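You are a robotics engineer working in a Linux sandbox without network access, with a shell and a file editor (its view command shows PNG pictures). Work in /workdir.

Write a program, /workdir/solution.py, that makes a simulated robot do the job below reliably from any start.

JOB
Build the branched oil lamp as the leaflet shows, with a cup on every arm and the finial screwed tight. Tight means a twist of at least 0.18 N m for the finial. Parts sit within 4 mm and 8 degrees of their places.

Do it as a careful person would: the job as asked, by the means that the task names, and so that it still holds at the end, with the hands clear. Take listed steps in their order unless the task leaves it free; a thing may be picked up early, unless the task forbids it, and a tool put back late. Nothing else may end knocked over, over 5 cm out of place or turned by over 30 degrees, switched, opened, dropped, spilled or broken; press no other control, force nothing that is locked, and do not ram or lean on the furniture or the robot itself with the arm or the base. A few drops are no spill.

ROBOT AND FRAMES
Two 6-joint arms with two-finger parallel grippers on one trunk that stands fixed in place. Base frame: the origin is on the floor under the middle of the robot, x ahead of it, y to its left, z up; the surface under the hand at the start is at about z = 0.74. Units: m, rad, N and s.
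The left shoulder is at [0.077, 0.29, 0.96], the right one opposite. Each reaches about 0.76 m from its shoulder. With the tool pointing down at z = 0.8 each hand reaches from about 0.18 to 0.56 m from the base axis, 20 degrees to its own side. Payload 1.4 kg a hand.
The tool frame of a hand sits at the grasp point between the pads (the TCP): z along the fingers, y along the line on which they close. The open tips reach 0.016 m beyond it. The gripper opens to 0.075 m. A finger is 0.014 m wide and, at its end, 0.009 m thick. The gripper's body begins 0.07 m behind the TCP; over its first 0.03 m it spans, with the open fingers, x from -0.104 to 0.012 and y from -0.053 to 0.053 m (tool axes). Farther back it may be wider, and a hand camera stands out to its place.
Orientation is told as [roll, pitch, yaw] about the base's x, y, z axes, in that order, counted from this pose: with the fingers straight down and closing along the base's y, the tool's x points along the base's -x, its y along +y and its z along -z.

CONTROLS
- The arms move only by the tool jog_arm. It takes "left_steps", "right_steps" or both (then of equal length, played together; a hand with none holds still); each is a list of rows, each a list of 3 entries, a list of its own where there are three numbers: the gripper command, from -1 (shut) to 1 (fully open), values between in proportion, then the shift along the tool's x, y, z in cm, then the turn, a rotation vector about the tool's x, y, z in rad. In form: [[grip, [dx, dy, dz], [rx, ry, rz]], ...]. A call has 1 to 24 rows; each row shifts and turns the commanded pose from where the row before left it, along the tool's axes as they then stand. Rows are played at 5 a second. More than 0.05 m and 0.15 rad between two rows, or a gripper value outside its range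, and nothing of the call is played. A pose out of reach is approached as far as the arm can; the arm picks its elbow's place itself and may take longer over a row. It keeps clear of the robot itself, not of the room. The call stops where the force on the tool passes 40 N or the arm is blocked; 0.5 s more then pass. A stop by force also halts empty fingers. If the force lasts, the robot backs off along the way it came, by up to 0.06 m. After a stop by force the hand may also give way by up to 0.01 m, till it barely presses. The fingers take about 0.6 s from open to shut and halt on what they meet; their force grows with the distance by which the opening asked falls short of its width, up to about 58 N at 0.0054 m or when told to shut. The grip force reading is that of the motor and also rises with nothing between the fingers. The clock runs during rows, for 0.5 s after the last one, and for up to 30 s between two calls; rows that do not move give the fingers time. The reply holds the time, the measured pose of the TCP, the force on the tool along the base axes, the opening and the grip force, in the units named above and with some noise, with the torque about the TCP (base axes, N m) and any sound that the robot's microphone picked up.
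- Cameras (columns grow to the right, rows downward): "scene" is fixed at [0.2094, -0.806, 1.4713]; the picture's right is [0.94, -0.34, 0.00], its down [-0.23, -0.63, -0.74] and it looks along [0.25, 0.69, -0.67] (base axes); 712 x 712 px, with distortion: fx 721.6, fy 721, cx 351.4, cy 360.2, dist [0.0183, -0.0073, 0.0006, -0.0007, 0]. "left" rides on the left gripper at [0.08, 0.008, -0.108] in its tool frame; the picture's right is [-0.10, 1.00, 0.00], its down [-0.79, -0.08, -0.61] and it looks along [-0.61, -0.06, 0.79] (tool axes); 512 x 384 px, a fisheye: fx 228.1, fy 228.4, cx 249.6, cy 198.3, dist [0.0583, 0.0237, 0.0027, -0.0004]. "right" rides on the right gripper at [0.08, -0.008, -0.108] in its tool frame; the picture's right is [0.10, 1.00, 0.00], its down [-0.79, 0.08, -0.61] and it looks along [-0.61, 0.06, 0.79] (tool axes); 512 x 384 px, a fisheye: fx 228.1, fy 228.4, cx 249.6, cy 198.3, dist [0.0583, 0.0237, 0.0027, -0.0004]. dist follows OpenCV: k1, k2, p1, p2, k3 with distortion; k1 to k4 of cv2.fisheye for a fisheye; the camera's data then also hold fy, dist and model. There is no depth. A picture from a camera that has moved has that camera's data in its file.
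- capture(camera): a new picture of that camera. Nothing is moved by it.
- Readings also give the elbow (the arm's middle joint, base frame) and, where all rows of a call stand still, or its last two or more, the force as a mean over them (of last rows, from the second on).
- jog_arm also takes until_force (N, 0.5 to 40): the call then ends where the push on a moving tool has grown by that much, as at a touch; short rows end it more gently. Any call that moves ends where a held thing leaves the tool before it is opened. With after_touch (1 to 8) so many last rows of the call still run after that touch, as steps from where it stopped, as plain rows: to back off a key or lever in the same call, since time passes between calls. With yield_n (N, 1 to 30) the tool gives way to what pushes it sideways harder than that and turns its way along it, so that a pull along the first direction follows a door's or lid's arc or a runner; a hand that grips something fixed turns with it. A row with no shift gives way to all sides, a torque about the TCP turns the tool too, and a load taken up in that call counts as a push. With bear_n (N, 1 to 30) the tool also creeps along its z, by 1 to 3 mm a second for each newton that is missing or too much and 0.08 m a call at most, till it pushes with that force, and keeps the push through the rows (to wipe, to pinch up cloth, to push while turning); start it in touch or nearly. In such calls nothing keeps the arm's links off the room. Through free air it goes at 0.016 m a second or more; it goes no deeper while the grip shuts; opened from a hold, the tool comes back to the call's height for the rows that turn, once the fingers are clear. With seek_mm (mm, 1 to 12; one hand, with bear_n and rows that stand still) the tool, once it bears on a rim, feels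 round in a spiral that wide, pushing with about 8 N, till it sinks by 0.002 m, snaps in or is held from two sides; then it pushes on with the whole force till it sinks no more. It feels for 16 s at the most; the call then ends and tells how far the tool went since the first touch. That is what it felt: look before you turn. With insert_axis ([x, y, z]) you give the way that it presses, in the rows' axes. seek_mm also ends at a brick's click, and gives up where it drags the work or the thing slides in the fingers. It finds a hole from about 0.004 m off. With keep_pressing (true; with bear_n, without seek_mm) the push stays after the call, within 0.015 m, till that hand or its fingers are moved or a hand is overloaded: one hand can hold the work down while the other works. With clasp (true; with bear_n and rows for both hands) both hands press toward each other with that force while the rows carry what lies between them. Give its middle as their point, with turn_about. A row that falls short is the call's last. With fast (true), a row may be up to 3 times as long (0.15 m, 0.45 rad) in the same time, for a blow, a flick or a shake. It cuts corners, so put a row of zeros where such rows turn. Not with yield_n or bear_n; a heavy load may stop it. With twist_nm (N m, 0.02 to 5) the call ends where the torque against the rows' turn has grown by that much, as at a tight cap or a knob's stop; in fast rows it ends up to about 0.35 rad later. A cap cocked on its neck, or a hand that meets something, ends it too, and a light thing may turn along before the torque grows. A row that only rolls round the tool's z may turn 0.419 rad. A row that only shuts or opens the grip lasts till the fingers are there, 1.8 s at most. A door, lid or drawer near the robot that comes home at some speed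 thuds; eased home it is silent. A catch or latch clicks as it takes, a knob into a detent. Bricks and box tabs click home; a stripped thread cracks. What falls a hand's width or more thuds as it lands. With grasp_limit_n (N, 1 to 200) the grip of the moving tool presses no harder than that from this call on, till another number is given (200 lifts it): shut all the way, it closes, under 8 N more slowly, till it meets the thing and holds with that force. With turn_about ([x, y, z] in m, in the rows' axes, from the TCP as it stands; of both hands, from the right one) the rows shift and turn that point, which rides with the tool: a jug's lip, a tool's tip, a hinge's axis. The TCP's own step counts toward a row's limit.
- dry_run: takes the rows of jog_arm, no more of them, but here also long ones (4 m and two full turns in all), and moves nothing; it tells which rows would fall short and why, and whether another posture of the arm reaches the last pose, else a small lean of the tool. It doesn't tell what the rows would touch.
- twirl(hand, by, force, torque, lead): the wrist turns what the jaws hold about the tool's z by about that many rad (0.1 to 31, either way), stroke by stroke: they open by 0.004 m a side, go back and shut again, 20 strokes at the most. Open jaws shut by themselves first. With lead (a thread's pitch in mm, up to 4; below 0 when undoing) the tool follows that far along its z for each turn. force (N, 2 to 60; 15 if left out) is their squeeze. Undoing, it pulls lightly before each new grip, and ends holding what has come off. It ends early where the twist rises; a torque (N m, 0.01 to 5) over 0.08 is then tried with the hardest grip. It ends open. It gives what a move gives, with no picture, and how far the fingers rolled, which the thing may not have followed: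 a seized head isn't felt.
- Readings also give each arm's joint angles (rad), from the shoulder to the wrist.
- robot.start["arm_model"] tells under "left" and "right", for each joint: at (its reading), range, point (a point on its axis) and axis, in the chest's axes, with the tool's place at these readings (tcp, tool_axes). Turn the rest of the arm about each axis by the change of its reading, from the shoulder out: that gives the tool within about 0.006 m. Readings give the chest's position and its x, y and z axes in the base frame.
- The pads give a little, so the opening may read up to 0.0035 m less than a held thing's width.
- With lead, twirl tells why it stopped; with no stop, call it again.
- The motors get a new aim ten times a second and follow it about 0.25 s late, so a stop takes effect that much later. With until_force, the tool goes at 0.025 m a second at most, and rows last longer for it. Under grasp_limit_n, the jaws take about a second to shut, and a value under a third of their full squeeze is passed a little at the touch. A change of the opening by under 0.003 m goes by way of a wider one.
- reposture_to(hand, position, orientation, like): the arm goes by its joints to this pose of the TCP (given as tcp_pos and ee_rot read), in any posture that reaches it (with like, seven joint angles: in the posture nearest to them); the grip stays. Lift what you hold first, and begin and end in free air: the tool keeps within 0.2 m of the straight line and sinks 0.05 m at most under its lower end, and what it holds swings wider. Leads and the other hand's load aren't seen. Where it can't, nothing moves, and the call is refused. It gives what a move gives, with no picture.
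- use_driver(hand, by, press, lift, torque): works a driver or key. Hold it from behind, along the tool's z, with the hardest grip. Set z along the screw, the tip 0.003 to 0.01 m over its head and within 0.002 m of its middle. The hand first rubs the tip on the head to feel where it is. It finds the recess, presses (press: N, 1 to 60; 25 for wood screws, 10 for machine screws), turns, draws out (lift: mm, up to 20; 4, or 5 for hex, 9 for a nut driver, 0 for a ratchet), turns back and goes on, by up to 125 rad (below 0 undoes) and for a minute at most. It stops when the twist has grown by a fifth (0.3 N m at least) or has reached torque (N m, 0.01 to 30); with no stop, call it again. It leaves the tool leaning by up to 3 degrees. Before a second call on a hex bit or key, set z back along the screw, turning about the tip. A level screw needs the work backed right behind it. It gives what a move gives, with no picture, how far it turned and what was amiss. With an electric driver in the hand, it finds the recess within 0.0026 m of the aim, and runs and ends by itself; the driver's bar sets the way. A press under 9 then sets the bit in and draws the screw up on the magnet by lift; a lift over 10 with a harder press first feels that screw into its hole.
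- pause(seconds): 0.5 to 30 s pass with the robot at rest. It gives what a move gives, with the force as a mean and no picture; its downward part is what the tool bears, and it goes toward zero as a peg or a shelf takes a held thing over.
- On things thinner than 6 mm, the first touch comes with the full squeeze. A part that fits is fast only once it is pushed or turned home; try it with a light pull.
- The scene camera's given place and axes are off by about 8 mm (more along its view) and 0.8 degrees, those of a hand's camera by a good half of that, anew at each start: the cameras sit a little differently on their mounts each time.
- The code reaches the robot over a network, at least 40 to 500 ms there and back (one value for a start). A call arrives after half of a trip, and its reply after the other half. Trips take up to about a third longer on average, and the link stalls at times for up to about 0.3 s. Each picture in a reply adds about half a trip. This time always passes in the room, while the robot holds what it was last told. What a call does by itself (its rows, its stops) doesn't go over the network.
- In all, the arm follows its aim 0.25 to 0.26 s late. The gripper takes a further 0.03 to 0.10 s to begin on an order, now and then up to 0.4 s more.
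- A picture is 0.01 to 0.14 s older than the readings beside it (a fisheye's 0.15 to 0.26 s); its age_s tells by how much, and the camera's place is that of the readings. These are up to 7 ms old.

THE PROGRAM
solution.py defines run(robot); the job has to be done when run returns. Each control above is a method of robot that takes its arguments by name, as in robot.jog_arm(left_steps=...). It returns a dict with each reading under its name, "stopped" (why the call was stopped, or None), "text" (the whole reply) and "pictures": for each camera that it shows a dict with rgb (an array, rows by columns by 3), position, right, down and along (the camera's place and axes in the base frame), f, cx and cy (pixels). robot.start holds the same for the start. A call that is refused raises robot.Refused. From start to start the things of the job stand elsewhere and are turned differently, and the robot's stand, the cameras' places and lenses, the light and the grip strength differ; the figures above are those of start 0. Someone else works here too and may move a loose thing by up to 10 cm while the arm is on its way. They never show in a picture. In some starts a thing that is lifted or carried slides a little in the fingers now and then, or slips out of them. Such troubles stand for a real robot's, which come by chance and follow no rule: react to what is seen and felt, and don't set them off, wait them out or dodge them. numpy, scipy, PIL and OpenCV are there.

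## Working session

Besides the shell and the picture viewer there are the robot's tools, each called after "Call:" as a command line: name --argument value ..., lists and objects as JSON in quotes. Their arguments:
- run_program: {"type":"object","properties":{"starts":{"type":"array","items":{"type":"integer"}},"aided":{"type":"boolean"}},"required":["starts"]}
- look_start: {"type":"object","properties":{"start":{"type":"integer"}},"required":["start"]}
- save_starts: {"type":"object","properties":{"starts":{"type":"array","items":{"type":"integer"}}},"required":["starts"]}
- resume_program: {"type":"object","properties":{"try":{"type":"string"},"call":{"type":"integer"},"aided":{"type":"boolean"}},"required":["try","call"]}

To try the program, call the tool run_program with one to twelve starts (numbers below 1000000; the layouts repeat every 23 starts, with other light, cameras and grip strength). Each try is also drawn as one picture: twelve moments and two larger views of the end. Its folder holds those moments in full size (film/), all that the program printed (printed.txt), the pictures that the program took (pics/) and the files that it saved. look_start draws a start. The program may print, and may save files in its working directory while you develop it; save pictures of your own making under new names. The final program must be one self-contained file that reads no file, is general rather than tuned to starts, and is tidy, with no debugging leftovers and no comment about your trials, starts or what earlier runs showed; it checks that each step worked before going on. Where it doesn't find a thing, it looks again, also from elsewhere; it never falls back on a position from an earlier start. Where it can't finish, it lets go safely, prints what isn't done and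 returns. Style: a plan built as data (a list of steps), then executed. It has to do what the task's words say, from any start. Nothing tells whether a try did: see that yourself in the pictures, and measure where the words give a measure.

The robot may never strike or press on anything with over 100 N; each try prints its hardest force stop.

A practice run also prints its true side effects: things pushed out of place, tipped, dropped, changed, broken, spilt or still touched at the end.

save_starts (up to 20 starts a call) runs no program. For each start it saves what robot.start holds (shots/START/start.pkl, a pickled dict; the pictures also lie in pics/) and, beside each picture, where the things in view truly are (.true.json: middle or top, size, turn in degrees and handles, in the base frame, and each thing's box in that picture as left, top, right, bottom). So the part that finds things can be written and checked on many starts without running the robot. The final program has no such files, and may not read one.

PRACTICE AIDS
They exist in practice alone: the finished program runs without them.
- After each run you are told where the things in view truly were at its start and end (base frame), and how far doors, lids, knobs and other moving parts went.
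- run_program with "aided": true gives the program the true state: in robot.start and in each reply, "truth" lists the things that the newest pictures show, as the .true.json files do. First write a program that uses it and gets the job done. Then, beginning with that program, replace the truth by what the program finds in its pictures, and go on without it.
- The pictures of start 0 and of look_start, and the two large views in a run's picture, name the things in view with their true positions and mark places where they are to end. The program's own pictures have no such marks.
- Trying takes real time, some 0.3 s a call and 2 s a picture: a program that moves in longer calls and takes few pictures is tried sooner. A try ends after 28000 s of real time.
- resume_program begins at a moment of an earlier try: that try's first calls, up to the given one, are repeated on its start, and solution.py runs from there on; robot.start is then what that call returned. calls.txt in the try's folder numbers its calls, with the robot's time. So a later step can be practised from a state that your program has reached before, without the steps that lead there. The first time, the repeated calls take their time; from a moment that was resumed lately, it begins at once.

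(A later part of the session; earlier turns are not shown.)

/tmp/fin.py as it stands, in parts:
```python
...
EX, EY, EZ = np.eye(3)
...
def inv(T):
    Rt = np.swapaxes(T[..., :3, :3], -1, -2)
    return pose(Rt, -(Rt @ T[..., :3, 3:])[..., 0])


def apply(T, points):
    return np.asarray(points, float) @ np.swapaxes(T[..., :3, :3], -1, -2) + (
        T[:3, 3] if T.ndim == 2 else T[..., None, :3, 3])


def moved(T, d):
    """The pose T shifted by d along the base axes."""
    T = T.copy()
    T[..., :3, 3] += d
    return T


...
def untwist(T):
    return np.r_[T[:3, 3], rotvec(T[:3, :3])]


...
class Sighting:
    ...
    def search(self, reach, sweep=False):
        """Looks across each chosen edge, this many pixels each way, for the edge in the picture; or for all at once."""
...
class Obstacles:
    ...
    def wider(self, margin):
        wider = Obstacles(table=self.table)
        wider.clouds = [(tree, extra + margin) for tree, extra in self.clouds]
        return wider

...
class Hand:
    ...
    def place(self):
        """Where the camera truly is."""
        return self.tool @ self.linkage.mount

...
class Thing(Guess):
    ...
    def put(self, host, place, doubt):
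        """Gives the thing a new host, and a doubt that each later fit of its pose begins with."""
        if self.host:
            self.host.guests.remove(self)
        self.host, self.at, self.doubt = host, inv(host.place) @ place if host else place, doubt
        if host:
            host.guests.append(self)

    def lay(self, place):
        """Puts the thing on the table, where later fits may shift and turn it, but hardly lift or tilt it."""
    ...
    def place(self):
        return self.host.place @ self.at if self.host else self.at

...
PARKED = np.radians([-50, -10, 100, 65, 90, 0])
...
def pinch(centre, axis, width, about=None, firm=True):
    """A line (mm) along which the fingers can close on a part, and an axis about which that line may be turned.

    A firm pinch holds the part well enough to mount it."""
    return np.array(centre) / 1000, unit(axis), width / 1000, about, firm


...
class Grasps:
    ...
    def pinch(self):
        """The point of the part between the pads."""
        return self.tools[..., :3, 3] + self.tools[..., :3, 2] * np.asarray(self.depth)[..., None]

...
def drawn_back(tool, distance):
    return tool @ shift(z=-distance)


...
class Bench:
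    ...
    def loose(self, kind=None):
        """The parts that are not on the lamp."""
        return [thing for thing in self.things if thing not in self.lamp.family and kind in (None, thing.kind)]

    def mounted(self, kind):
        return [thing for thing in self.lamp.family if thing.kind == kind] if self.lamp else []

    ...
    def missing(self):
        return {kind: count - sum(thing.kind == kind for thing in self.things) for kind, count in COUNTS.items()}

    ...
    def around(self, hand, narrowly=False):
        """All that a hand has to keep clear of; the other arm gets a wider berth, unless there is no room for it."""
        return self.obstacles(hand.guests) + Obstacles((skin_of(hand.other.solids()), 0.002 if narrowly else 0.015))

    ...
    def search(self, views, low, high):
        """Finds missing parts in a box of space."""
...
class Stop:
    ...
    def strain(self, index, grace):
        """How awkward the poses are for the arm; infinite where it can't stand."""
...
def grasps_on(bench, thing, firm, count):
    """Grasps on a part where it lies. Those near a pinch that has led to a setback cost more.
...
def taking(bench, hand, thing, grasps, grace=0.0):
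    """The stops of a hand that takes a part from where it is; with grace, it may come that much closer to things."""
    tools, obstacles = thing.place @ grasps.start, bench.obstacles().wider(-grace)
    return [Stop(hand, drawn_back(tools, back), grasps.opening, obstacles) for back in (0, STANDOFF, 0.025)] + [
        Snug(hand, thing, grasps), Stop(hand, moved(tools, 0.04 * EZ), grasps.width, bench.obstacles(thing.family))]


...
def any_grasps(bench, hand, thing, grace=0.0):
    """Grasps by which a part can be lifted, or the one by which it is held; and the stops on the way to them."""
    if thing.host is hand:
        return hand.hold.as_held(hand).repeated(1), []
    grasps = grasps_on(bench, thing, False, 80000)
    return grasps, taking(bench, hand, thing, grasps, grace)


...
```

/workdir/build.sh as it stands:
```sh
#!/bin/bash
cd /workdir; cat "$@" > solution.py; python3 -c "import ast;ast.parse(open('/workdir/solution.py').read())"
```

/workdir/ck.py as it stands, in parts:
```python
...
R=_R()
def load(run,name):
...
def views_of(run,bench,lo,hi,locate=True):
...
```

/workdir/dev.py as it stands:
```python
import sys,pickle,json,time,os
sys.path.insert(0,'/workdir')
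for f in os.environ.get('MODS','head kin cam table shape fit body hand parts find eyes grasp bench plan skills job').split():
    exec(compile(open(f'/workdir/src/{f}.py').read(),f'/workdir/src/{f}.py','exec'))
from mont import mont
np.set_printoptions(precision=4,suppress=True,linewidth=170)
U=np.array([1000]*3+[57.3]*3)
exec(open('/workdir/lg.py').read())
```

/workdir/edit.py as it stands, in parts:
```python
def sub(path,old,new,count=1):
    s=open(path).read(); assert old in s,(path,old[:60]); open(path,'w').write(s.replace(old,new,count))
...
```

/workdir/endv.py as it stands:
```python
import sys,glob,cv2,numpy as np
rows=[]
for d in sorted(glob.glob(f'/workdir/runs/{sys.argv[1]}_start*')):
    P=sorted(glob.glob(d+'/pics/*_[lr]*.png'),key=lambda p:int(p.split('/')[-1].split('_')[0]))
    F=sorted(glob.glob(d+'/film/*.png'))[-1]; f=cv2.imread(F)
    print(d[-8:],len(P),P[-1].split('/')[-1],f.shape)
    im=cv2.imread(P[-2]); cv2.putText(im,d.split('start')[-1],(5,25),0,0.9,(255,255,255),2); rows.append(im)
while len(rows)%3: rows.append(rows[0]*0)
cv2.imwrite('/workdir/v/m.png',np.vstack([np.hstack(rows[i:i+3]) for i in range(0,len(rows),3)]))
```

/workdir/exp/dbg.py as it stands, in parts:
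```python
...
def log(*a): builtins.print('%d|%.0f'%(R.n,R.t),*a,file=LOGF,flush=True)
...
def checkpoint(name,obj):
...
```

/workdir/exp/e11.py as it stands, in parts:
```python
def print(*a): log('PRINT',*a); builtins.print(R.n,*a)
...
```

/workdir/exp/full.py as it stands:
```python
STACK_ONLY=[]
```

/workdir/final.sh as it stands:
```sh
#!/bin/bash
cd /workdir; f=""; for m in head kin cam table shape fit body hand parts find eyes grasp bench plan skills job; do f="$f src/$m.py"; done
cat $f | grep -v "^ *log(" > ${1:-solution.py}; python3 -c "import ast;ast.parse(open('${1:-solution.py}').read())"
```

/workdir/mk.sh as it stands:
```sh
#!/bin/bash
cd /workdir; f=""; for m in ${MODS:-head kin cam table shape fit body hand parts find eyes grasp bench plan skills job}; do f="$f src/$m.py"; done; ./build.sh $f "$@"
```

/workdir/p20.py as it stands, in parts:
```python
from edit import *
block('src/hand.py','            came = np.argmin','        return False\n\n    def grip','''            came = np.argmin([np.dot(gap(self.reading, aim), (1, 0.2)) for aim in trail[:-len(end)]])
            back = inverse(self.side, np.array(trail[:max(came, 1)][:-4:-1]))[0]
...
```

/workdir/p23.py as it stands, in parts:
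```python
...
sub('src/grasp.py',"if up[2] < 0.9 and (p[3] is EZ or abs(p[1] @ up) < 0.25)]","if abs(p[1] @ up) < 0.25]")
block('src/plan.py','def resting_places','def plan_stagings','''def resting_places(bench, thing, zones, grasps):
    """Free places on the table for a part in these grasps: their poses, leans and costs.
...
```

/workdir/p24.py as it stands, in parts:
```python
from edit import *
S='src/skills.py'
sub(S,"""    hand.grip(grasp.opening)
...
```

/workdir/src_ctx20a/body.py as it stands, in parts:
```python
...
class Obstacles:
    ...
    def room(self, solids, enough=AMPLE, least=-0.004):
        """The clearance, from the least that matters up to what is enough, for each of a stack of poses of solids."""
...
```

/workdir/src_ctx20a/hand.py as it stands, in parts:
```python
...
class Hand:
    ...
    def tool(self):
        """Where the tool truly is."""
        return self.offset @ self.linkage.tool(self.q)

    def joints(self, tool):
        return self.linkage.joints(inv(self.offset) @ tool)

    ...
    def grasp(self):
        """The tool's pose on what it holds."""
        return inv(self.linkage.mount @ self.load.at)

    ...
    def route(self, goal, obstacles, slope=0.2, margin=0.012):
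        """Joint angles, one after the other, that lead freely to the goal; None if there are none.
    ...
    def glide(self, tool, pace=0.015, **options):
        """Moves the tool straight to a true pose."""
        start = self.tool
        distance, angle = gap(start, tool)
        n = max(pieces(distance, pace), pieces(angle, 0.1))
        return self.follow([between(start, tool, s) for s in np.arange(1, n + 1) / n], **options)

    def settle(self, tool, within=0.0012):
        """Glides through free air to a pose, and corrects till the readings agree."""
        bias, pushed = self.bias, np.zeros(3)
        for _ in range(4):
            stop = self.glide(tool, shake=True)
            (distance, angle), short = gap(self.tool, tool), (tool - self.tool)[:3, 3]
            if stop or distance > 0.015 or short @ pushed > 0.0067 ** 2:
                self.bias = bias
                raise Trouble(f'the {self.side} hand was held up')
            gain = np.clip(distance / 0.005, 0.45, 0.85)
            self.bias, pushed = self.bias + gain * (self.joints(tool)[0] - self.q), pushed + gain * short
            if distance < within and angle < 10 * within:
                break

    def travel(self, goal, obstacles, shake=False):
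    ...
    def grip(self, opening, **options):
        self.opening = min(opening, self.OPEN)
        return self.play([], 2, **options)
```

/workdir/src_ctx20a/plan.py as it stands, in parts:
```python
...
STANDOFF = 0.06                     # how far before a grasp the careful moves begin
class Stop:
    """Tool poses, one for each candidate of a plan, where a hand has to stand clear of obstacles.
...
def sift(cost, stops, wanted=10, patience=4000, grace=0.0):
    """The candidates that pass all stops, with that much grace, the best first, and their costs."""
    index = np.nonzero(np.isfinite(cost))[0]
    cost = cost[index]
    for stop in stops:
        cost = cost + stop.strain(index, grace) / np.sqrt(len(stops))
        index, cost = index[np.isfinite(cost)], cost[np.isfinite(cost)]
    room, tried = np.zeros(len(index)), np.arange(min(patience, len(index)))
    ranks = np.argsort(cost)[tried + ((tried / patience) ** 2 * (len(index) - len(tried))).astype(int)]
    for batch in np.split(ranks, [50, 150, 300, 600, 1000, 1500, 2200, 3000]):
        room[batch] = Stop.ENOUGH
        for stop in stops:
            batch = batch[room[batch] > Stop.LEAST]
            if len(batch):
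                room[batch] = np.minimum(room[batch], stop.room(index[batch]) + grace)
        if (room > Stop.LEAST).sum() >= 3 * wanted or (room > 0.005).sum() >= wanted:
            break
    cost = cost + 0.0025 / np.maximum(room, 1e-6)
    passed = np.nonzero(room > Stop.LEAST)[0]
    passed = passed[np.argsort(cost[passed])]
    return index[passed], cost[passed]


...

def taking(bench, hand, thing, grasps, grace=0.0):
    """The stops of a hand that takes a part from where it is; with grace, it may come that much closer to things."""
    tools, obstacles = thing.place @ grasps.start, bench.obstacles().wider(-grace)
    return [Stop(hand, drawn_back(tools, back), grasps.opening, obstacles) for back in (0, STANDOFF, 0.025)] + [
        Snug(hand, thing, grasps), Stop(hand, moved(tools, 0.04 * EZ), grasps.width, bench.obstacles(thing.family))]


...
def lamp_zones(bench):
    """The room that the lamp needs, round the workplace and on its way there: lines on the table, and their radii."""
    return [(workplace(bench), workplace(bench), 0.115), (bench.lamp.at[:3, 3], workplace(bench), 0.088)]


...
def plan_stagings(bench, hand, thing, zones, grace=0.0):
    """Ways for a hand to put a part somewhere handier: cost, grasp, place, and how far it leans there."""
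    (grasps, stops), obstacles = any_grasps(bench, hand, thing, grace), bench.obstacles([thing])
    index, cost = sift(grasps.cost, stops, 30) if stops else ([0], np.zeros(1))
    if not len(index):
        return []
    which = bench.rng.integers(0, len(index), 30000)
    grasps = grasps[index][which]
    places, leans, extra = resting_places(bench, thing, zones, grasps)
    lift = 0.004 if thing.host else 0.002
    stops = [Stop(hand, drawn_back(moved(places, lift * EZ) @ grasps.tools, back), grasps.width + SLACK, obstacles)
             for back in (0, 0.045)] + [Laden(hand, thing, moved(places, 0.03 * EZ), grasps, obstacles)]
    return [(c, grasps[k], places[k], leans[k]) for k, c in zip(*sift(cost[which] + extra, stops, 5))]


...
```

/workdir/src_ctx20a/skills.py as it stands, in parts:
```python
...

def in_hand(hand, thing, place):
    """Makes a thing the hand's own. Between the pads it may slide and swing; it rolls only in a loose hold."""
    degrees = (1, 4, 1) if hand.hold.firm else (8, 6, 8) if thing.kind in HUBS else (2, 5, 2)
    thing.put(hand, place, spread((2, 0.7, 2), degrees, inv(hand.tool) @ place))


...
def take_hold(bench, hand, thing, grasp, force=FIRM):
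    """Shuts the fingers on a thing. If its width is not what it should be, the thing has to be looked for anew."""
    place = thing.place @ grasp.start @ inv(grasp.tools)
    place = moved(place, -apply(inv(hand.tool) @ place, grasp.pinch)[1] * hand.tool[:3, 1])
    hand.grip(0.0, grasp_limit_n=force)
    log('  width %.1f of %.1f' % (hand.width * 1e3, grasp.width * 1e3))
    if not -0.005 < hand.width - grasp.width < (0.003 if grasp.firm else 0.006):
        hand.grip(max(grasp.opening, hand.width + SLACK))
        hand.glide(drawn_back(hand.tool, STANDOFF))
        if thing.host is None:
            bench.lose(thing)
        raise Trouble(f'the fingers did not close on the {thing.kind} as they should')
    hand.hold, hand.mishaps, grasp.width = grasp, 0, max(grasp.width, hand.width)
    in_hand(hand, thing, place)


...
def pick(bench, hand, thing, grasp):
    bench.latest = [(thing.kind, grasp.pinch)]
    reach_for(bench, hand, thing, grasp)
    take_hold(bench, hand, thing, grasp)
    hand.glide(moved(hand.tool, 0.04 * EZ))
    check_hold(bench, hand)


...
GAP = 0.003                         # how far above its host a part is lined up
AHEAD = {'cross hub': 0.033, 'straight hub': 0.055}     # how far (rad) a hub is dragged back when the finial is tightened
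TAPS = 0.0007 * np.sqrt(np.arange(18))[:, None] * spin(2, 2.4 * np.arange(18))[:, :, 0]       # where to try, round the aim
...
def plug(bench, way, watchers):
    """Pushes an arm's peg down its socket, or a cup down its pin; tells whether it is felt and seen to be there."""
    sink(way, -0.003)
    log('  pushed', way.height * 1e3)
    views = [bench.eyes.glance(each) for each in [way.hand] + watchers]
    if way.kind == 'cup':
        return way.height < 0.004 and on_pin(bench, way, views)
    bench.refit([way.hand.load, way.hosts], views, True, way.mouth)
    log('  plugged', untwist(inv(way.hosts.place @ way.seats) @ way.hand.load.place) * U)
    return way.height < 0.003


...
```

View /workdir/v/m.png

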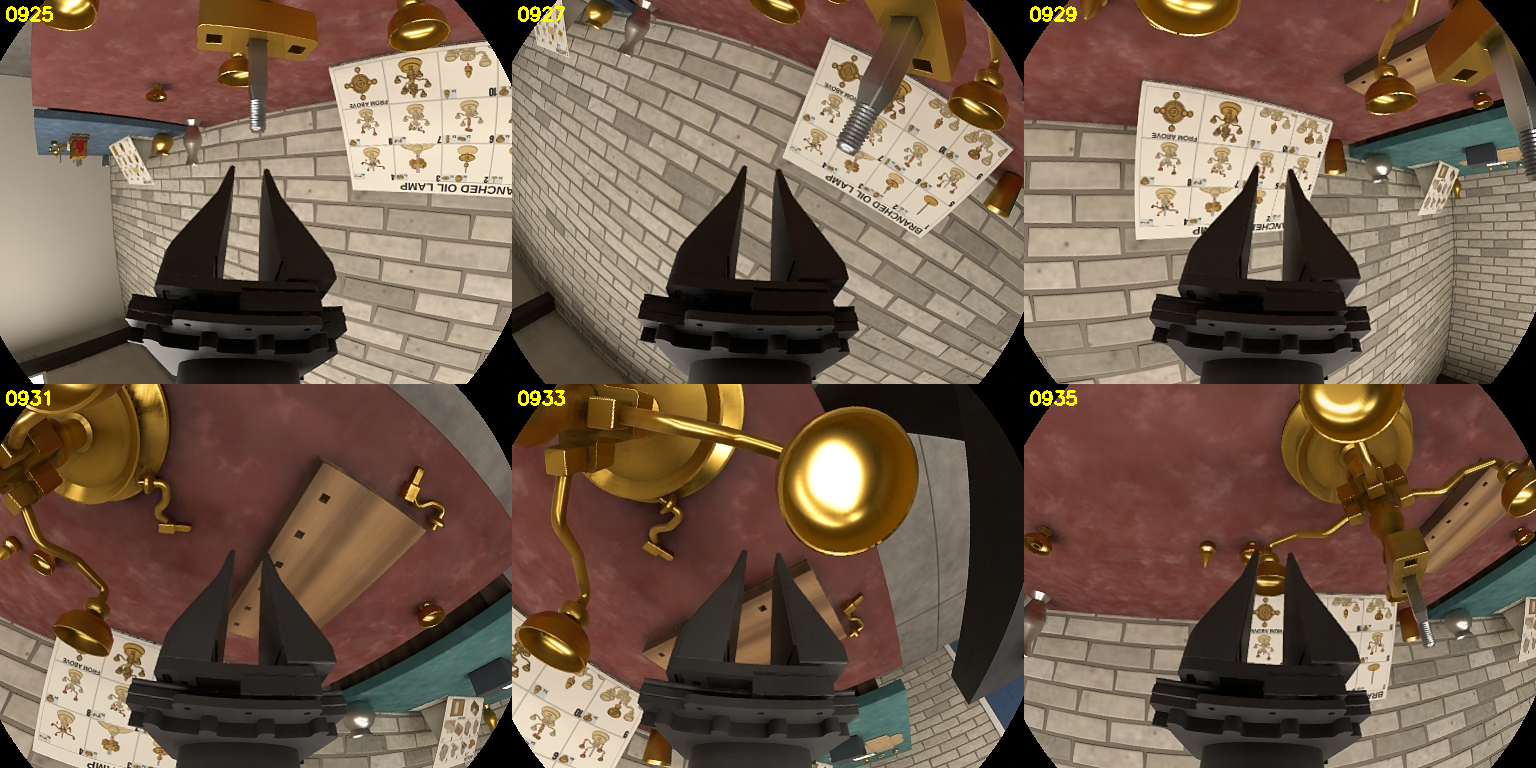

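```bash
cd /workdir && export OMP_NUM_THREADS=1; sed -n 1,198p src/bench.py; sed -n 225,420p src/bench.py
```

```text
# ---------------------------------------------------------------- what is known of the table

UNSEEN = np.vstack([box((250, 650), (-300, 200), (950, 958), 0.02).skin, box((200, 700), 1600, (810, 815), 0.03).skin,
                    box((0, 400), 1600, (0, 5), 0.03).placed(pose(spin(1, -1.08), (0.64, 0, 0.76))).skin])
ASTRAY = turned([(0, 0), (110, 0), (110, 225), (0, 225)], 0.015).skin       # where a lamp that was moved may have its rod
SPOTS = np.array([(x, y, TABLE) for x in (0.36, 0.6) for y in (-0.45, -0.15, 0.15, 0.45)])


class Bench:
    """The hands, the things on the table, and what stands in the way."""
    LOW, HIGH = np.array([0.12, -0.8, TABLE - 0.0325]), np.array([0.8, 0.8, TABLE + 0.07])

    def __init__(self, robot):
        self.hands = [Hand(robot, side) for side in SIDES]
        self.hands[0].other, self.hands[1].other = self.hands[::-1]
        self.eyes, self.things, self.rng = Eyes(robot, self.hands), [], np.random.default_rng(0)
        self.fixed, self.last_seen, self.astray = Obstacles((UNSEEN, 0), (TRUNK, 0)), [], np.zeros((0, 3))
        self.lamp, self.yaw_known, self.tight, self.rack_moved, self.in_vain = None, False, False, False, 0
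        self.latest, self.mishaps = [], []          # the newest pinch, and those after which a step went wrong

    def loose(self, kind=None):
        """The parts that are not on the lamp."""
        return [thing for thing in self.things if thing not in self.lamp.family and kind in (None, thing.kind)]

    def mounted(self, kind):
        return [thing for thing in self.lamp.family if thing.kind == kind] if self.lamp else []

    def held(self):
        return [hand.load for hand in self.hands if hand.load]

    def nearest_hands(self, point):
        return sorted(self.hands, key=lambda hand: np.linalg.norm(shoulder(hand.side) - point))

    def missing(self):
        return {kind: count - sum(thing.kind == kind for thing in self.things) for kind, count in COUNTS.items()}

    def solids(self, without=()):
        return [thing.solid for thing in self.things if thing not in without]

    def obstacles(self, without=()):
        return self.fixed + Obstacles((skin_of(self.solids(without)), 0), (self.astray, 0))

    def around(self, hand, narrowly=False):
        """All that a hand has to keep clear of; the other arm gets a wider berth, unless there is no room for it."""
        return self.obstacles(hand.guests) + Obstacles((skin_of(hand.other.solids()), 0.002 if narrowly else 0.015))

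    def go(self, hand, tool):
        """Brings a hand to a pose through free air; the other hand makes way if it has to, unless it holds a part out."""
        q = hand.linkage.joints(tool)[0]
        crowded = Obstacles((skin_of(hand.other.solids()), 0), table=False).room(hand.solids(q[None]))[0] < 0.025
        if crowded and not hand.other.load or not hand.travel(q, self.around(hand), True):
            if not hand.other.load:
                self.park(hand.other)
            if not hand.travel(q, self.around(hand, narrowly=True), True):
                raise Trouble(f'the {hand.side} hand finds no way')

    def park(self, hand):
        if np.abs(hand.q - PARKED).max() > 0.1 and not hand.travel(PARKED, self.around(hand)):
            hand.travel(PARKED, self.around(hand, narrowly=True))

    def spread_fingers(self, hand, opening):
        """Sets the opening of an empty hand; it moves away first, if its fingers would come close to something."""
        now, then = (self.around(hand, True).room(hand.solids(hand.q[None], width))[0] for width in (None, opening))
        if then < min(now - 0.001, 0.014):
            self.park(hand)
        hand.grip(opening)

    def watch(self, hand, target, liking, distance=0.13, radius=0.03, avoid=Obstacles()):
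        """A picture of a point from a direction that is liked; none if the hand finds no place for it."""
        obstacles = self.around(hand) + avoid
        solids = self.solids() * (radius < 0.1) + hand.other.solids(seen=True) + self.clutter.screens
        blockers = [(shape, at) for shape, at in solids if shape.depth(apply(inv(at), target)) > 0.012]
        for q, _ in zip(self.eyes.viewpoint(hand, target, obstacles, blockers, distance, liking, radius), range(3)):
            if hand.travel(q, obstacles):
                return [self.eyes.look(hand)]
        return []

    def look_round(self, target, bearings, rise, distance, radius):
        """Pictures of a point by the nearer hand, from several bearings about its own."""
        hand = self.nearest_hands(target)[0]
        toward, views = unit((shoulder(hand.side) - target) * (1, 1, 0)), []
        self.park(hand.other)
        for bearing in bearings:
            liked = unit(spin(2, bearing) @ toward + rise * EZ)
            views += self.watch(hand, target, lambda directions: 6 * directions @ liked, distance, radius)
        return views

    def survey(self):
        """Looks all over the table, and finds the parts."""
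        views = []
        for hand in self.hands:
            self.park(hand.other)
            views += [self.eyes.capture(hand) for q in SURVEY if hand.travel(q, self.around(hand))]
        self.park(self.hands[-1])
        views = self.eyes.chart(views)
        self.clutter = Clutter(views, self.hands[0].linkage.base(self.hands[0].linkage.numbers))
        self.search(views, self.LOW, self.HIGH)
        if self.lamp is None:
            self.astray = self.clutter.posts()

    def search(self, views, low, high):
        """Finds missing parts in a box of space."""
        for thing in Search(views, self.solids(), self.clutter).run(low, high, self.missing()):
            self.clutter.erase(*thing.solid)
            thing.lay(thing.at)
            if thing.kind == 'foot':
                if self.lamp is None:
                    self.lamp = thing
                    Thing('rod', thing.at).put(thing, thing.at, spread(0.2, 0.1))
                self.lamp.lay(pose(self.lamp.at[:3, :3], np.r_[thing.at[:2, 3], TABLE]))
                self.things, self.yaw_known = self.loose() + self.lamp.family, bool(self.mounted('cross hub'))
                self.align_lamp()
            else:
                self.things.append(thing)
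                self.adopt(thing)
        self.clutter.update()
        self.fixed = Obstacles((self.clutter.points, 0.001), (apply(self.clutter.base, TRUNK), 0))

    def adopt(self, thing):
        """Counts a part that is found on its seat as mounted; so too one well down the rod, and the finial on its top."""
        highest = 0.012 if thing.kind == 'finial' else max(lead(thing.kind) - 0.035, 0.005)
        seats = free_seats(self, thing.kind)
        for host, seat in sorted(seats, key=lambda entry: gap(entry[0].place @ entry[1], thing.at)[1]):
            x, y, z = thing.middle - apply(host.place @ seat, thing.shape.middle)
            if np.hypot(x, y) < 0.008 and -0.01 < z < highest:
                self.tight, thing.seat = False, seat
                return thing.put(host, host.place @ seat, looseness(thing.kind))
        return None

    def find_missing(self):
        """Looks for missing parts where they were last seen, and then all over the table, unless that has failed thrice."""
        near = self.last_seen or [SPOTS.mean(0)]
        spots = sorted(SPOTS, key=lambda spot: np.linalg.norm(spot - near, axis=1).min())
        for spot in self.last_seen + spots * (self.in_vain < 3):
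            if self.rack_moved or any(self.missing().values()):
                views = self.look_round(spot, (-1.3, -0.5, 0.0, 0.5, 1.3), 1.2, 0.22, 0.1)
                if self.rack_moved:
                    self.clutter.find_rack(views)
                reach, self.rack_moved = np.array([0.19, 0.19, 1.0]), False
                self.search(views, np.maximum(spot - reach, self.LOW), np.minimum(spot + reach, self.HIGH))
                if self.lamp in self.things and np.linalg.norm(self.lamp.at[:3, 3] - spot) < 0.15:
                    self.search(views, self.lamp.at[:3, 3] - (0.15, 0.15, 0), self.lamp.at[:3, 3] + (0.15, 0.15, 0.28))
        self.last_seen, self.in_vain = [], (self.in_vain + 1) * any(self.missing().values())
        if self.lamp in self.things:
            self.astray = np.zeros((0, 3))

    def lose(self, thing):
        """Gives up the belief of where a thing is, but keeps clear of that place. The lamp is found again as a whole."""
        self.last_seen.append(np.r_[thing.middle[:2], TABLE])
        if thing not in self.held():
            self.astray = np.vstack([self.astray, skin_of([member.solid for member in thing.family])]
                                    + [apply(thing.at, ASTRAY)] * (thing is self.lamp))
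        self.things = [other for other in self.things if other not in thing.family]
        thing.put(None, thing.place, thing.doubt)

    def check_rack(self, view):
        """If a picture shows that the rack has been moved, it has to be found anew, and so have the parts on it."""
        if self.clutter.rack_gone(view):
            shape, at = self.clutter.rack[0]
            self.rack_moved, self.last_seen = True, [at[:3, 3]] + self.last_seen
            for thing in self.loose():
                if not thing.host and shape.depth(apply(inv(at), np.r_[thing.middle[:2], TABLE + 0.01])) < 0:
                    self.lose(thing)
            raise Trouble('the rack is not where it was')

    def align_lamp(self):
        """Looks at the lamp from two sides to learn just where it stands, and how its hubs are turned."""
        foot, family, tries = self.lamp, self.lamp.family, []
        views = self.look_round(apply(foot.at, 0.11 * EZ), (-0.7, 0.7), 0.7, 0.19, 0.1)
        start = [thing.at for thing in family]
        for yaw in np.radians(np.arange(0, 360, 10) if self.mounted('cross hub') else [0]):
            foot.at = start[0] @ pose(spin(2, yaw))
            seen = self.refit(family[:2] + [thing for thing in family if thing.kind.endswith(('hub', 'arm'))], views, True)
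            tries.append((borne_out(sum(seen.values(), [])), [thing.at for thing in family]))
            for thing, at in zip(family, start):
                thing.at = at
        for thing, at in zip(family, max(tries, key=lambda entry: entry[0])[1]):
            thing.at = at

    def refit(self, things, views, sweep=False, focus=None):
        """Fits things to new pictures, most of all about a point of focus; gives each thing's sightings."""
        seen = {}
        for thing in things:
            for link, _ in thing.chain:
                link.information = getattr(link, 'doubt', link.information)
            others = self.solids([thing]) + self.clutter.screens
            near = None if focus is None else apply(inv(thing.place), focus)
            seen[thing] = [Sighting(view, thing.shape, [(view, True)] + thing.chain,
                                    in_the_way(others, view, thing.middle, thing.shape.radius), thing.kind != 'rod', near)
                           for view in views]
        fit(sum(seen.values(), []), SWEPT if sweep else SWEPT[2:], sweep)
        for hand in self.hands:
            if hand.view in views and np.abs(hand.view.q - hand.q).max() < 0.01:
                hand.trust(hand.view)
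        return seen

    def brass_at(self, thing, views):
        """From one where the pictures show brass all over a thing's place, to minus one; and at how many points."""
        points, seen = apply(thing.place, thing.shape.probes[0]), []
        screens = self.clutter.screens + [self.clutter.top] + [other.solid for other in self.things if other.kind == 'rod']
        for view in views:
            shown = view.sample(view.clear, points) > 0.9
            for shape, at in screens:
                shown &= ~shape.hides(apply(inv(at), points), apply(inv(at), view.at[:3, 3]))
            seen.extend(view.sample(widened(view.evidence, 2), points[shown]))
        return sum(seen) / (len(seen) + 5), len(seen)

    def gone(self, view):
        """The things on the table that a picture should show, and does not."""
        eye = view.at[:3, 3]
        near = [thing for thing in self.things if thing.host is None and np.linalg.norm(thing.middle - eye) < 0.35]
        return [thing for thing in near for brass, count in [self.brass_at(thing, [view])] if count > 40 and brass < -0.3]
```

```bash
cd /workdir && export OMP_NUM_THREADS=1; cat > z1.py <<'E'
exec(open('ck.py').read())
import time
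b,=load('033_start147','929')
print([ (t.kind,(t.middle*1e3).round()) for t in b.loose()], b.missing())
views=views_of('033_start147',b,930,940)
spot=b.last_seen[0]; reach=np.array([0.19,0.19,1.0])
b.search(views,np.maximum(spot-reach,b.LOW),np.minimum(spot+reach,b.HIGH))
b.astray=np.zeros((0,3)); b.last_seen=[]
t=b.loose('short arm')[-1]; print(t.at, t.fallen, b.lamp.at[:3,3])
for h in b.hands: h.q=PARKED.copy()
R.n=940; os.chdir('/workdir/runs/033_start147'); 
class _P: pass
checkpoint('fallen',(b,))
for hand in b.hands:
  for grace in (0,0.002,0.004):
    grasps,stops=any_grasps(b,hand,t,grace)
    idx=np.arange(len(grasps)); print(hand.side,grace,len(idx),end=' ')
    for s in stops:
        idx=idx[np.isfinite(s.strain(idx,0)+np.zeros(len(idx)))]
    print('reach',len(idx),end=' ')
    idx=idx[:3000] if len(idx)<3000 else b.rng.choice(idx,3000,replace=False)
    rooms=np.array([s.room(idx) for s in stops])
    print([(r>0.002).sum() for r in rooms],(rooms.min(0)>0.002).sum(), np.sort(rooms.min(0))[-5:]*1e3)
E
time python3 z1.py; sed -n 1,200p src/body.py | grep -n "class Obstacles" -A60
```

```text
[('bowl', array([ 527., -561.,  758.])), ('cup', array([398., 343., 754.])), ('finial', array([ 559., -264.,  762.])), ('cup', array([ 552., -192.,  754.])), ('short arm', array([290., 193., 748.]))] {'foot': 0, 'dish': 0, 'short baluster': 0, 'tall baluster': 0, 'cross hub': 0, 'straight hub': 0, 'long arm': 0, 'short arm': 1, 'cup': 0, 'bowl': 0, 'finial': 0}
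[[-0.97 -0.11  0.2   0.43]
 [-0.18 -0.19 -0.96 -0.01]
 [ 0.14 -0.98  0.17  0.75]
 [ 0.    0.    0.    1.  ]] False [ 0.36 -0.11  0.74]
940|0 checkpoint fallen real 2 wait 0 cpu 2
left 0 37327 reach 8158 [np.int64(0), np.int64(299), np.int64(86), np.int64(480), np.int64(41)] 0 [-3.03 -3.01 -2.98 -2.82 -1.45]
left 0.002 37451 reach 8274 [np.int64(0), np.int64(368), np.int64(98), np.int64(507), np.int64(36)] 0 [-2.73 -2.7  -2.52 -2.39 -1.37]
left 0.004 37253 reach 8387 [np.int64(3), np.int64(467), np.int64(127), np.int64(556), np.int64(41)] 0 [-2.28 -2.26 -2.18 -2.16 -1.63]
right 0 37280 reach 12126 [np.int64(0), np.int64(283), np.int64(67), np.int64(626), np.int64(42)] 0 [-3.12 -3.1  -3.07 -2.87 -2.29]
right 0.002 37384 reach 12199 [np.int64(0), np.int64(277), np.int64(109), np.int64(634), np.int64(35)] 0 [-2.49 -2.17 -1.63 -1.19 -0.23]
right 0.004 37323 reach 11982 [np.int64(2), np.int64(398), np.int64(171), np.int64(648), np.int64(54)] 0 [-1.66 -1.6  -1.18 -0.93 -0.61]
42:class Obstacles:
43-    """What an arm has to keep clear of: the table, and clouds of points that each ask for an extra margin."""
44-    AMPLE = 0.03
45-
46-    def __init__(self, *clouds, table=True):
47-        self.clouds = [(cKDTree(points), extra) for points, extra in clouds if len(points)]
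48-        self.table = table
49-
50-    def __add__(self, other):
51-        both = Obstacles(table=self.table or other.table)
52-        both.clouds = self.clouds + other.clouds
53-        return both
54-
55-    def wider(self, margin):
56-        wider = Obstacles(table=self.table)
57-        wider.clouds = [(tree, extra + margin) for tree, extra in self.clouds]
58-        return wider
59-
60-    def room(self, solids, enough=AMPLE, least=-0.004):
61-        """The clearance, from the least that matters up to what is enough, for each of a stack of poses of solids."""
62-        room = np.full(len(solids[0][1]), enough)
63-        for shape, poses in sorted(solids, key=lambda solid: -solid[0].berth):
64-            middles = poses[:, :3, :3] @ shape.middle + poses[:, :3, 3]
65-            if self.table and middles[:, 2].min() - shape.radius < TABLE + enough + 2 * shape.berth:
66-                room = np.minimum(room, (poses[:, 2, :3] @ shape.skin.T).min(1) + poses[:, 2, 3] - TABLE
67-                                  + 0.0015 - 2 * shape.berth)
68-            for tree, extra in self.clouds:
69-                extra += shape.berth
70-                reach = shape.radius + enough + extra
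71-                for k in np.nonzero((tree.query(middles, distance_upper_bound=reach)[0] < reach) & (room > least))[0]:
72-                    if len(shape.solids) == 1:
73-                        near = tree.data[tree.query_ball_point(middles[k], reach)]
74-                        free = shape.depth((near - poses[k, :3, 3]) @ poses[k, :3, :3]).min()
75-                    else:
76-                        skin = apply(poses[k], shape.skin[::2])
77-                        free = tree.query(skin, distance_upper_bound=enough + extra + 0.002)[0].min() - 0.002
78-                    room[k] = min(room[k], free - extra)
79-        return room
80-
81-
82-KEEP_OUT = Obstacles((TRUNK, 0), (PEDESTALS, 0.044), table=False)
real	0m23.249s
user	0m22.721s
sys	0m0.497s
```

```bash
cd /workdir && export OMP_NUM_THREADS=1; cat > z2.py <<'E'
exec(open('ck.py').read())
import time
b,=load('033_start147','fallen')
t=b.loose('short arm')[-1]
for hand in b.hands:
    t0=time.time()
    grasps=grasps_on(b,t,False,300000); stops=taking(b,hand,t,grasps,0.002)
    idx=np.arange(len(grasps)); print(hand.side,len(idx),end=' ')
    for s in stops:
        idx=idx[np.isfinite(s.strain(idx,0.004)+np.zeros(len(idx)))]
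    print('reach',len(idx))
    for name,k in (('standoff',1),('0.025',2),('grasp',0),('snug',3),('lift',4)):
        r=np.concatenate([stops[k].room(i) for i in np.array_split(idx,len(idx)//500+1)]) if len(idx) else np.zeros(0)
        print(name,len(idx),np.sort(r)[-3:]*1e3,(r>0.0).sum(),(r>0.002).sum(),'t %.0f'%(time.time()-t0)); idx=idx[r>0.0]
        if name!='standoff' and name!='0.025':
          for i in idx[:6]: T=t.place@grasps.tools[i]; print('   pinch',grasps.pinch[i]*1e3,'z',T[:3,2],'y',T[:3,1],'x',T[:3,0],'open %.0f'%(grasps.opening[i]*1e3))
E
time python3 z2.py
```

```text
left 140231 reach 33159
standoff 33159 [8. 8. 8.] 4992 4011 t 11
0.025 4992 [8. 8. 8.] 1230 1011 t 12
grasp 1230 [2.34 2.44 3.34] 52 5 t 12
   pinch [ 6.62 -0.1  11.13] z [-0.19 -0.22 -0.96] y [-0.71  0.71 -0.02] x [-0.68 -0.67  0.29] open 23
   pinch [ 6.23 -0.01 10.87] z [-0.13 -0.19 -0.97] y [-0.71  0.7  -0.04] x [-0.69 -0.68  0.23] open 22
   pinch [ 5.97 -0.01 10.69] z [-0.13 -0.2  -0.97] y [-0.71  0.7  -0.04] x [-0.69 -0.68  0.23] open 27
   pinch [ 8.43 -0.34 12.33] z [-0.16 -0.27 -0.95] y [-0.71  0.7  -0.08] x [-0.68 -0.66  0.3 ] open 23
   pinch [ 4.13 -0.01  9.47] z [-0.1  -0.19 -0.98] y [-0.71  0.7  -0.06] x [-0.7  -0.69  0.2 ] open 28
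   pinch [3.95 0.05 9.34] z [-0.12 -0.22 -0.97] y [-0.71  0.7  -0.07] x [-0.69 -0.68  0.24] open 28
snug 52 [0.53 8.   8.  ] 6 2 t 12
   pinch [20.56 -0.39 13.88] z [ 0.6  -0.47 -0.65] y [ 0.4   0.88 -0.27] x [-0.69  0.1  -0.72] open 13
   pinch [23.23 -2.83 12.  ] z [ 0.63 -0.44 -0.64] y [ 0.4   0.89 -0.21] x [-0.66  0.13 -0.74] open 17
   pinch [38.47 -1.24  6.93] z [-0.39 -0.29 -0.87] y [-0.21  0.95 -0.22] x [-0.9  -0.1   0.44] open 41
   pinch [34.13 -0.06  6.99] z [ 0.03 -0.31 -0.95] y [-0.22  0.93 -0.31] x [-0.98 -0.22  0.04] open 30
   pinch [40.42 -1.22  6.91] z [-0.39 -0.31 -0.87] y [-0.21  0.95 -0.24] x [-0.9  -0.09  0.43] open 32
   pinch [40.39  0.01  7.  ] z [-0.08 -0.32 -0.95] y [-0.22  0.93 -0.29] x [-0.97 -0.18  0.14] open 40
lift 6 [-4.61 -0.24  0.26] 1 0 t 13
   pinch [34.13 -0.06  6.99] z [ 0.03 -0.31 -0.95] y [-0.22  0.93 -0.31] x [-0.98 -0.22  0.04] open 30
right 139978 reach 48409
standoff 48409 [8. 8. 8.] 6931 5645 t 16
0.025 6931 [8. 8. 8.] 1745 1344 t 18
grasp 1745 [1.83 2.28 2.29] 78 2 t 18
   pinch [19.11 -0.48 14.94] z [ 0.09 -0.28 -0.95] y [-0.4  -0.89  0.23] x [ 0.91 -0.36  0.19] open 17
   pinch [20.83 -0.   13.71] z [ 0.05 -0.28 -0.96] y [-0.4  -0.88  0.24] x [ 0.91 -0.37  0.16] open 13
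   pinch [23.64  0.5  11.7 ] z [ 0.01 -0.27 -0.96] y [-0.4  -0.88  0.24] x [ 0.92 -0.38  0.12] open 17
   pinch [20.   -0.18 14.3 ] z [ 0.04 -0.28 -0.96] y [-0.4  -0.88  0.24] x [ 0.92 -0.37  0.15] open 17
   pinch [20.9   0.01 13.65] z [-0.   -0.23 -0.97] y [-0.4  -0.89  0.21] x [ 0.91 -0.39  0.09] open 13
   pinch [21.13  0.06 13.49] z [ 0.04 -0.29 -0.96] y [-0.4  -0.88  0.25] x [ 0.92 -0.37  0.15] open 13
snug 78 [8. 8. 8.] 55 7 t 18
   pinch [20.9   0.01 13.65] z [-0.   -0.23 -0.97] y [-0.4  -0.89  0.21] x [ 0.91 -0.39  0.09] open 13
   pinch [21.13  0.06 13.49] z [ 0.04 -0.29 -0.96] y [-0.4  -0.88  0.25] x [ 0.92 -0.37  0.15] open 13
   pinch [20.76 -0.01 13.75] z [ 0.01 -0.28 -0.96] y [-0.4  -0.88  0.25] x [ 0.92 -0.38  0.12] open 17
   pinch [21.93  0.29 12.93] z [ 0.07 -0.32 -0.95] y [-0.4  -0.88  0.26] x [ 0.91 -0.36  0.19] open 17
   pinch [21.28  0.1  13.38] z [ 0.04 -0.3  -0.95] y [-0.4  -0.88  0.26] x [ 0.92 -0.37  0.16] open 17
   pinch [21.94  0.13 12.91] z [-0.04 -0.27 -0.96] y [-0.4  -0.88  0.26] x [ 0.92 -0.39  0.08] open 17
lift 55 [-1.4  -1.23  0.72] 1 0 t 18
   pinch [38.54  0.14  7.02] z [-0.   -0.32 -0.95] y [-0.22  0.92 -0.32] x [-0.98 -0.21  0.07] open 39
real	0m31.497s
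user	0m30.766s
sys	0m0.689s
```

```bash
cd /workdir && python3 - <<'E'
import glob,re,numpy as np
S=[]
for f in sorted(glob.glob('runs/03[23]_start*/log.txt')):
    L=open(f,errors='replace').read().split('\n')
    for i,l in enumerate(L):
        if ' settle ' in l:
            e=[np.array(x.split(),float) for x in re.findall(r'\[([^\]]*)\]',l)]
            nxt=[m for m in L[i+1:i+3] if 'glide' not in m][:1]
            S.append((f[5:17],l.split('|')[0],[round(float(np.linalg.norm(x)),1) for x in e],(nxt or [''])[0].split()[1:2]))
import collections
print(len(S),collections.Counter(len(s[2]) for s in S))
last=np.array([s[2][-1] for s in S if s[2]]); print(np.percentile(last,[50,80,90,95,98,99,100]))
for s in S:
    if len(s[2])==4 and s[2][-1]>2.5: print(*s)
E
```

```text
2107 Counter({1: 1255, 2: 484, 3: 184, 4: 184})
[0.9 1.2 1.6 1.8 2.5 3.4 8.5]
032_start138 162 [1.9, 4.1, 1.6, 4.6] ['width']
032_start138 370 [1.8, 1.3, 1.7, 3.9] ['width']
032_start138 451 [3.6, 4.0, 2.1, 3.9] ['fit']
032_start138 456 [1.3, 2.0, 1.5, 5.5] ['width']
032_start138 497 [4.2, 2.1, 2.0, 3.6] ['fit']
032_start138 631 [2.0, 1.2, 4.0, 4.1] ['width']
032_start138 666 [2.3, 1.5, 2.2, 3.1] ['width']
032_start138 685 [1.9, 1.1, 1.2, 2.7] ['tap']
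032_start138 981 [3.0, 3.1, 2.2, 3.5] ['fit']
032_start138 1102 [2.0, 3.3, 3.2, 3.2] ['width']
032_start140 711 [1.6, 3.0, 2.2, 3.4] ['fit']
032_start140 1134 [4.3, 3.6, 3.3, 3.6] ['width']
032_start141 437 [2.1, 2.2, 3.0, 2.8] ['width']
032_start141 882 [3.1, 2.7, 1.3, 4.2] ['width']
032_start143 500 [1.3, 1.3, 3.8, 3.1] ['width']
032_start143 1016 [2.3, 1.4, 3.0, 3.8] ['width']
032_start144 157 [2.2, 1.8, 3.7, 3.1] ['width']
032_start144 491 [3.3, 3.0, 2.7, 2.6] []
032_start144 681 [2.5, 3.1, 1.2, 3.7] ['fit']
032_start145 87 [2.7, 2.5, 2.4, 3.4] ['fit']
032_start145 585 [2.1, 1.2, 3.4, 3.7] ['width']
032_start145 767 [2.9, 2.3, 1.7, 2.7] ['width']
033_start146 370 [5.4, 4.9, 4.2, 4.1] ['checkpoint']
033_start146 753 [3.5, 8.8, 1.3, 4.4] ['width']
033_start147 198 [3.9, 5.6, 2.3, 2.6] ['fit']
033_start147 430 [5.0, 3.9, 2.2, 4.4] ['fit']
033_start147 435 [3.9, 3.3, 4.0, 4.4] ['width']
033_start147 583 [2.2, 2.5, 2.7, 3.0] ['fit']
033_start147 771 [2.6, 1.7, 1.2, 2.7] ['width']
033_start147 884 [2.1, 4.3, 1.3, 6.4] ['width']
033_start148 500 [2.5, 1.7, 1.4, 3.0] ['width']
033_start148 602 [1.4, 2.8, 2.1, 2.7] ['width']
033_start151 605 [1.9, 5.5, 2.9, 2.9] ['fit']
033_start152 451 [3.4, 2.1, 2.3, 2.6] ['fit']
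033_start152 498 [5.6, 3.1, 1.8, 3.1] ['width']
033_start152 963 [1.4, 2.8, 4.0, 5.4] ['width']
033_start153 634 [2.7, 2.1, 3.0, 2.7] ['fit']
033_start153 780 [2.8, 2.9, 2.8, 2.7] ['width']
033_start153 950 [1.7, 2.7, 1.3, 2.7] ['tap']
```

```bash
cd /workdir && export OMP_NUM_THREADS=1; python3 - <<'E'
from edit import sub
sub('src/skills.py','''    place = thing.place @ grasp.start @ inv(grasp.tools)
    place = moved(place, -apply(inv(hand.tool) @ place, grasp.pinch)[1] * hand.tool[:3, 1])
    hand.grip(0.0, grasp_limit_n=force)
''','''    place = thing.place @ grasp.start @ inv(grasp.tools)
    hand.grip(0.0, grasp_limit_n=force)
''')
sub('src/skills.py','''    in_hand(hand, thing, place)


def see_hold''','''    in_hand(hand, thing, moved(place, -apply(inv(hand.tool) @ place, grasp.pinch)[1] * hand.tool[:3, 1]))


def see_hold''')
sub('src/skills.py','''    hand.glide(moved(hand.tool, 0.04 * EZ))
    check_hold''','''    hand.glide(lifted(bench, thing, hand.tool))
    check_hold''')
sub('src/skills.py',"""    log('  plugged', untwist(inv(way.hosts.place @ way.seats) @ way.hand.load.place) * U)
    return way.height < 0.003
""","""    off = untwist(inv(way.hosts.place @ way.seats) @ way.hand.load.place)
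    log('  plugged', off * U)
    return way.height < 0.003 and abs(off[1]) < 0.004 and abs(off[5]) < 0.1
""")
sub('src/skills.py',"{'cross hub': 0.033, 'straight hub': 0.055}     #","{'cross hub': 0.042, 'straight hub': 0.07}      #")
sub('src/plan.py','''def taking(bench''','''def lifted(bench, thing, tools):
    """Where a hand takes a part that it has gripped: straight up, or from under the lamp's arms back the way it came."""
    if bench.mounted('long arm') and np.linalg.norm((thing.middle - bench.lamp.middle)[:2]) < 0.125:
        return moved(drawn_back(tools, 0.04), 0.008 * EZ)
    return moved(tools, 0.04 * EZ)


def taking(bench''')
sub('src/plan.py',"Stop(hand, moved(tools, 0.04 * EZ), grasps.width, bench.obstacles(thing.family))]","Stop(hand, lifted(bench, thing, tools), grasps.width, above)]")
sub('src/plan.py',"""    tools, obstacles = thing.place @ grasps.start, bench.obstacles().wider(-grace)
""","""    tools = thing.place @ grasps.start
    obstacles, above = (bench.obstacles(without).wider(-grace) for without in ((), thing.family))
""")
sub('src/plan.py',"[50, 150, 300, 600, 1000, 1500, 2200, 3000]","[50, 150, 300, 600, 1000, 1500, 2200, *range(3000, patience, 1000)]")
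sub('src/plan.py',"sift(grasps.cost, stops, 30) if stops","sift(grasps.cost, stops, 30, int(4000 + 3e6 * grace)) if stops")
sub('src/hand.py','''        """Glides through free air to a pose, and corrects till the readings agree."""
        bias, pushed = self.bias, np.zeros(3)
        for _ in range(4):''','''        """Glides through free air to a pose, and corrects till the readings agree, or get no better."""
        bias, pushed, least = self.bias, np.zeros(3), np.inf
        for attempt in range(6):''')
sub('src/hand.py','''            if distance < within and angle < 10 * within:
                break
''','''            least = min(least, distance)
            if max(distance, angle / 10) < within * (1 + 0.15 * attempt) or attempt > 2 and distance < least + 0.001:
                break
''')
E
grep -n "def taking" -A8 src/plan.py
cat > z3.py <<'E'
exec(open('ck.py').read())
import time
b,=load('033_start147','fallen')
t=b.loose('short arm')[-1]
for k in range(3):
  for hand in b.hands:
    for grace in (0,0.002,0.004):
        t0=time.time(); p=plan_stagings(b,hand,t,lamp_zones(b),grace); print(hand.side,grace,len(p),'%.1f'%(time.time()-t0))
        if p:
            c,g,place,lean=p[0]; T=t.place@g.start; print('   pinch',g.pinch*1e3,'z',T[:3,2],'open',g.opening,'place',place[:3,3])
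            hand.q=PARKED.copy(); hand.width=g.opening
            r=[hand.route(hand.joints(drawn_back(T,STANDOFF))[0],b.around(hand),s) is not None for s in (0.5,0.3,0.2)]
            old=t.place; hand.q=hand.joints(t.place@g.tools)[0]; hand.width=g.width; hand.hold=g; t.put(hand,old,t.doubt)
            hand.q=hand.joints(lifted(b,t,hand.tool))[0]
            r2=[hand.route(hand.joints(moved(place,0.03*EZ)@g.tools)[0],b.around(hand),s) is not None for s in (0.5,0.3,0.2)]
            print('   routes',r,r2,hand.room(b.around(hand),hand.q[None]))
            t.lay(old); hand.q=PARKED.copy()
E
time python3 z3.py
```

```text
139:def taking(bench, hand, thing, grasps, grace=0.0):
140-    """The stops of a hand that takes a part from where it is; with grace, it may come that much closer to things."""
141-    tools = thing.place @ grasps.start
142-    obstacles, above = (bench.obstacles(without).wider(-grace) for without in ((), thing.family))
143-    return [Stop(hand, drawn_back(tools, back), grasps.opening, obstacles) for back in (0, STANDOFF, 0.025)] + [
144-        Snug(hand, thing, grasps), Stop(hand, lifted(bench, thing, tools), grasps.width, above)]
145-
146-
147-class Mount:
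left 0 0 1.4
left 0.002 0 2.6
left 0.004 0 2.6
right 0 0 1.2
right 0.002 0 2.8
right 0.004 29 3.6
   pinch [38.36 -0.02  7.  ] z [ 0.2  -0.22 -0.96] open 0.0291639397882746 place [0.32 0.27 0.75]
   routes [True, True, True] [True, True, True] [0.]
left 0 0 1.5
left 0.002 0 2.7
left 0.004 0 2.6
right 0 0 1.2
right 0.002 0 2.8
right 0.004 0 3.4
left 0 0 1.4
left 0.002 0 2.5
left 0.004 0 2.7
right 0 0 1.3
right 0.002 0 2.9
right 0.004 26 3.8
   pinch [37.33 -0.16  6.97] z [ 0.24 -0.21 -0.95] open 0.030393281872760466 place [0.39 0.26 0.75]
   routes [True, True, True] [True, True, True] [0.01]
real	0m45.424s
user	0m45.143s
sys	0m0.233s
```

```bash
cd /workdir && export OMP_NUM_THREADS=1; cat mockall.sh; time ./mockall.sh 26 27 2>&1 | tail -12; ./final.sh /tmp/final.py; awk 'length>125' /tmp/final.py
```

```text
#!/bin/bash
cd /workdir; export OMP_NUM_THREADS=1; echo ${@:-$(seq 23 45)} | xargs -n1 -P2 python3 mock.py > v/mock.txt 2>&1; sort v/mock.txt
26 all calls 572 rows 6500 pics 284 cpu 81 {'slide': 1, 'pick': 22, 'tight': 12, 'hand_over': 5, 'put_down': 3}
27 all calls 631 rows 7084 pics 309 cpu 137 {'pick': 26, 'tight': 10, 'put_down': 7, 'slide': 1, 'hand_over': 6}
real	2m19.032s
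user	3m32.978s
sys	0m6.280s
```

```bash
cd /workdir && cp -r src src_ctx20b && ./mk.sh exp/dbg.py exp/full.py exp/e11.py && python3 endv.py 033 && for s in 146 148 149 150 151 152 153; do grep -a "tighten 0" runs/033_start$s/log.txt | tail -2 | awk '{printf "%s ", $(NF-2)}'; echo; done
```

```text
start146 373 1381_right.png (400, 640, 3)
start147 325 1145_left.png (400, 640, 3)
start148 359 1377_right.png (400, 640, 3)
start149 335 1219_right.png (400, 640, 3)
start150 362 1294_right.png (400, 640, 3)
start151 346 1291_right.png (400, 640, 3)
start152 329 1275_right.png (400, 640, 3)
start153 342 1257_right.png (400, 640, 3)
0.37 0.50 
0.51 0.38 
0.39 0.41 
0.46 0.36 
0.39 0.40 
0.40 0.37 
0.37 0.28 
```

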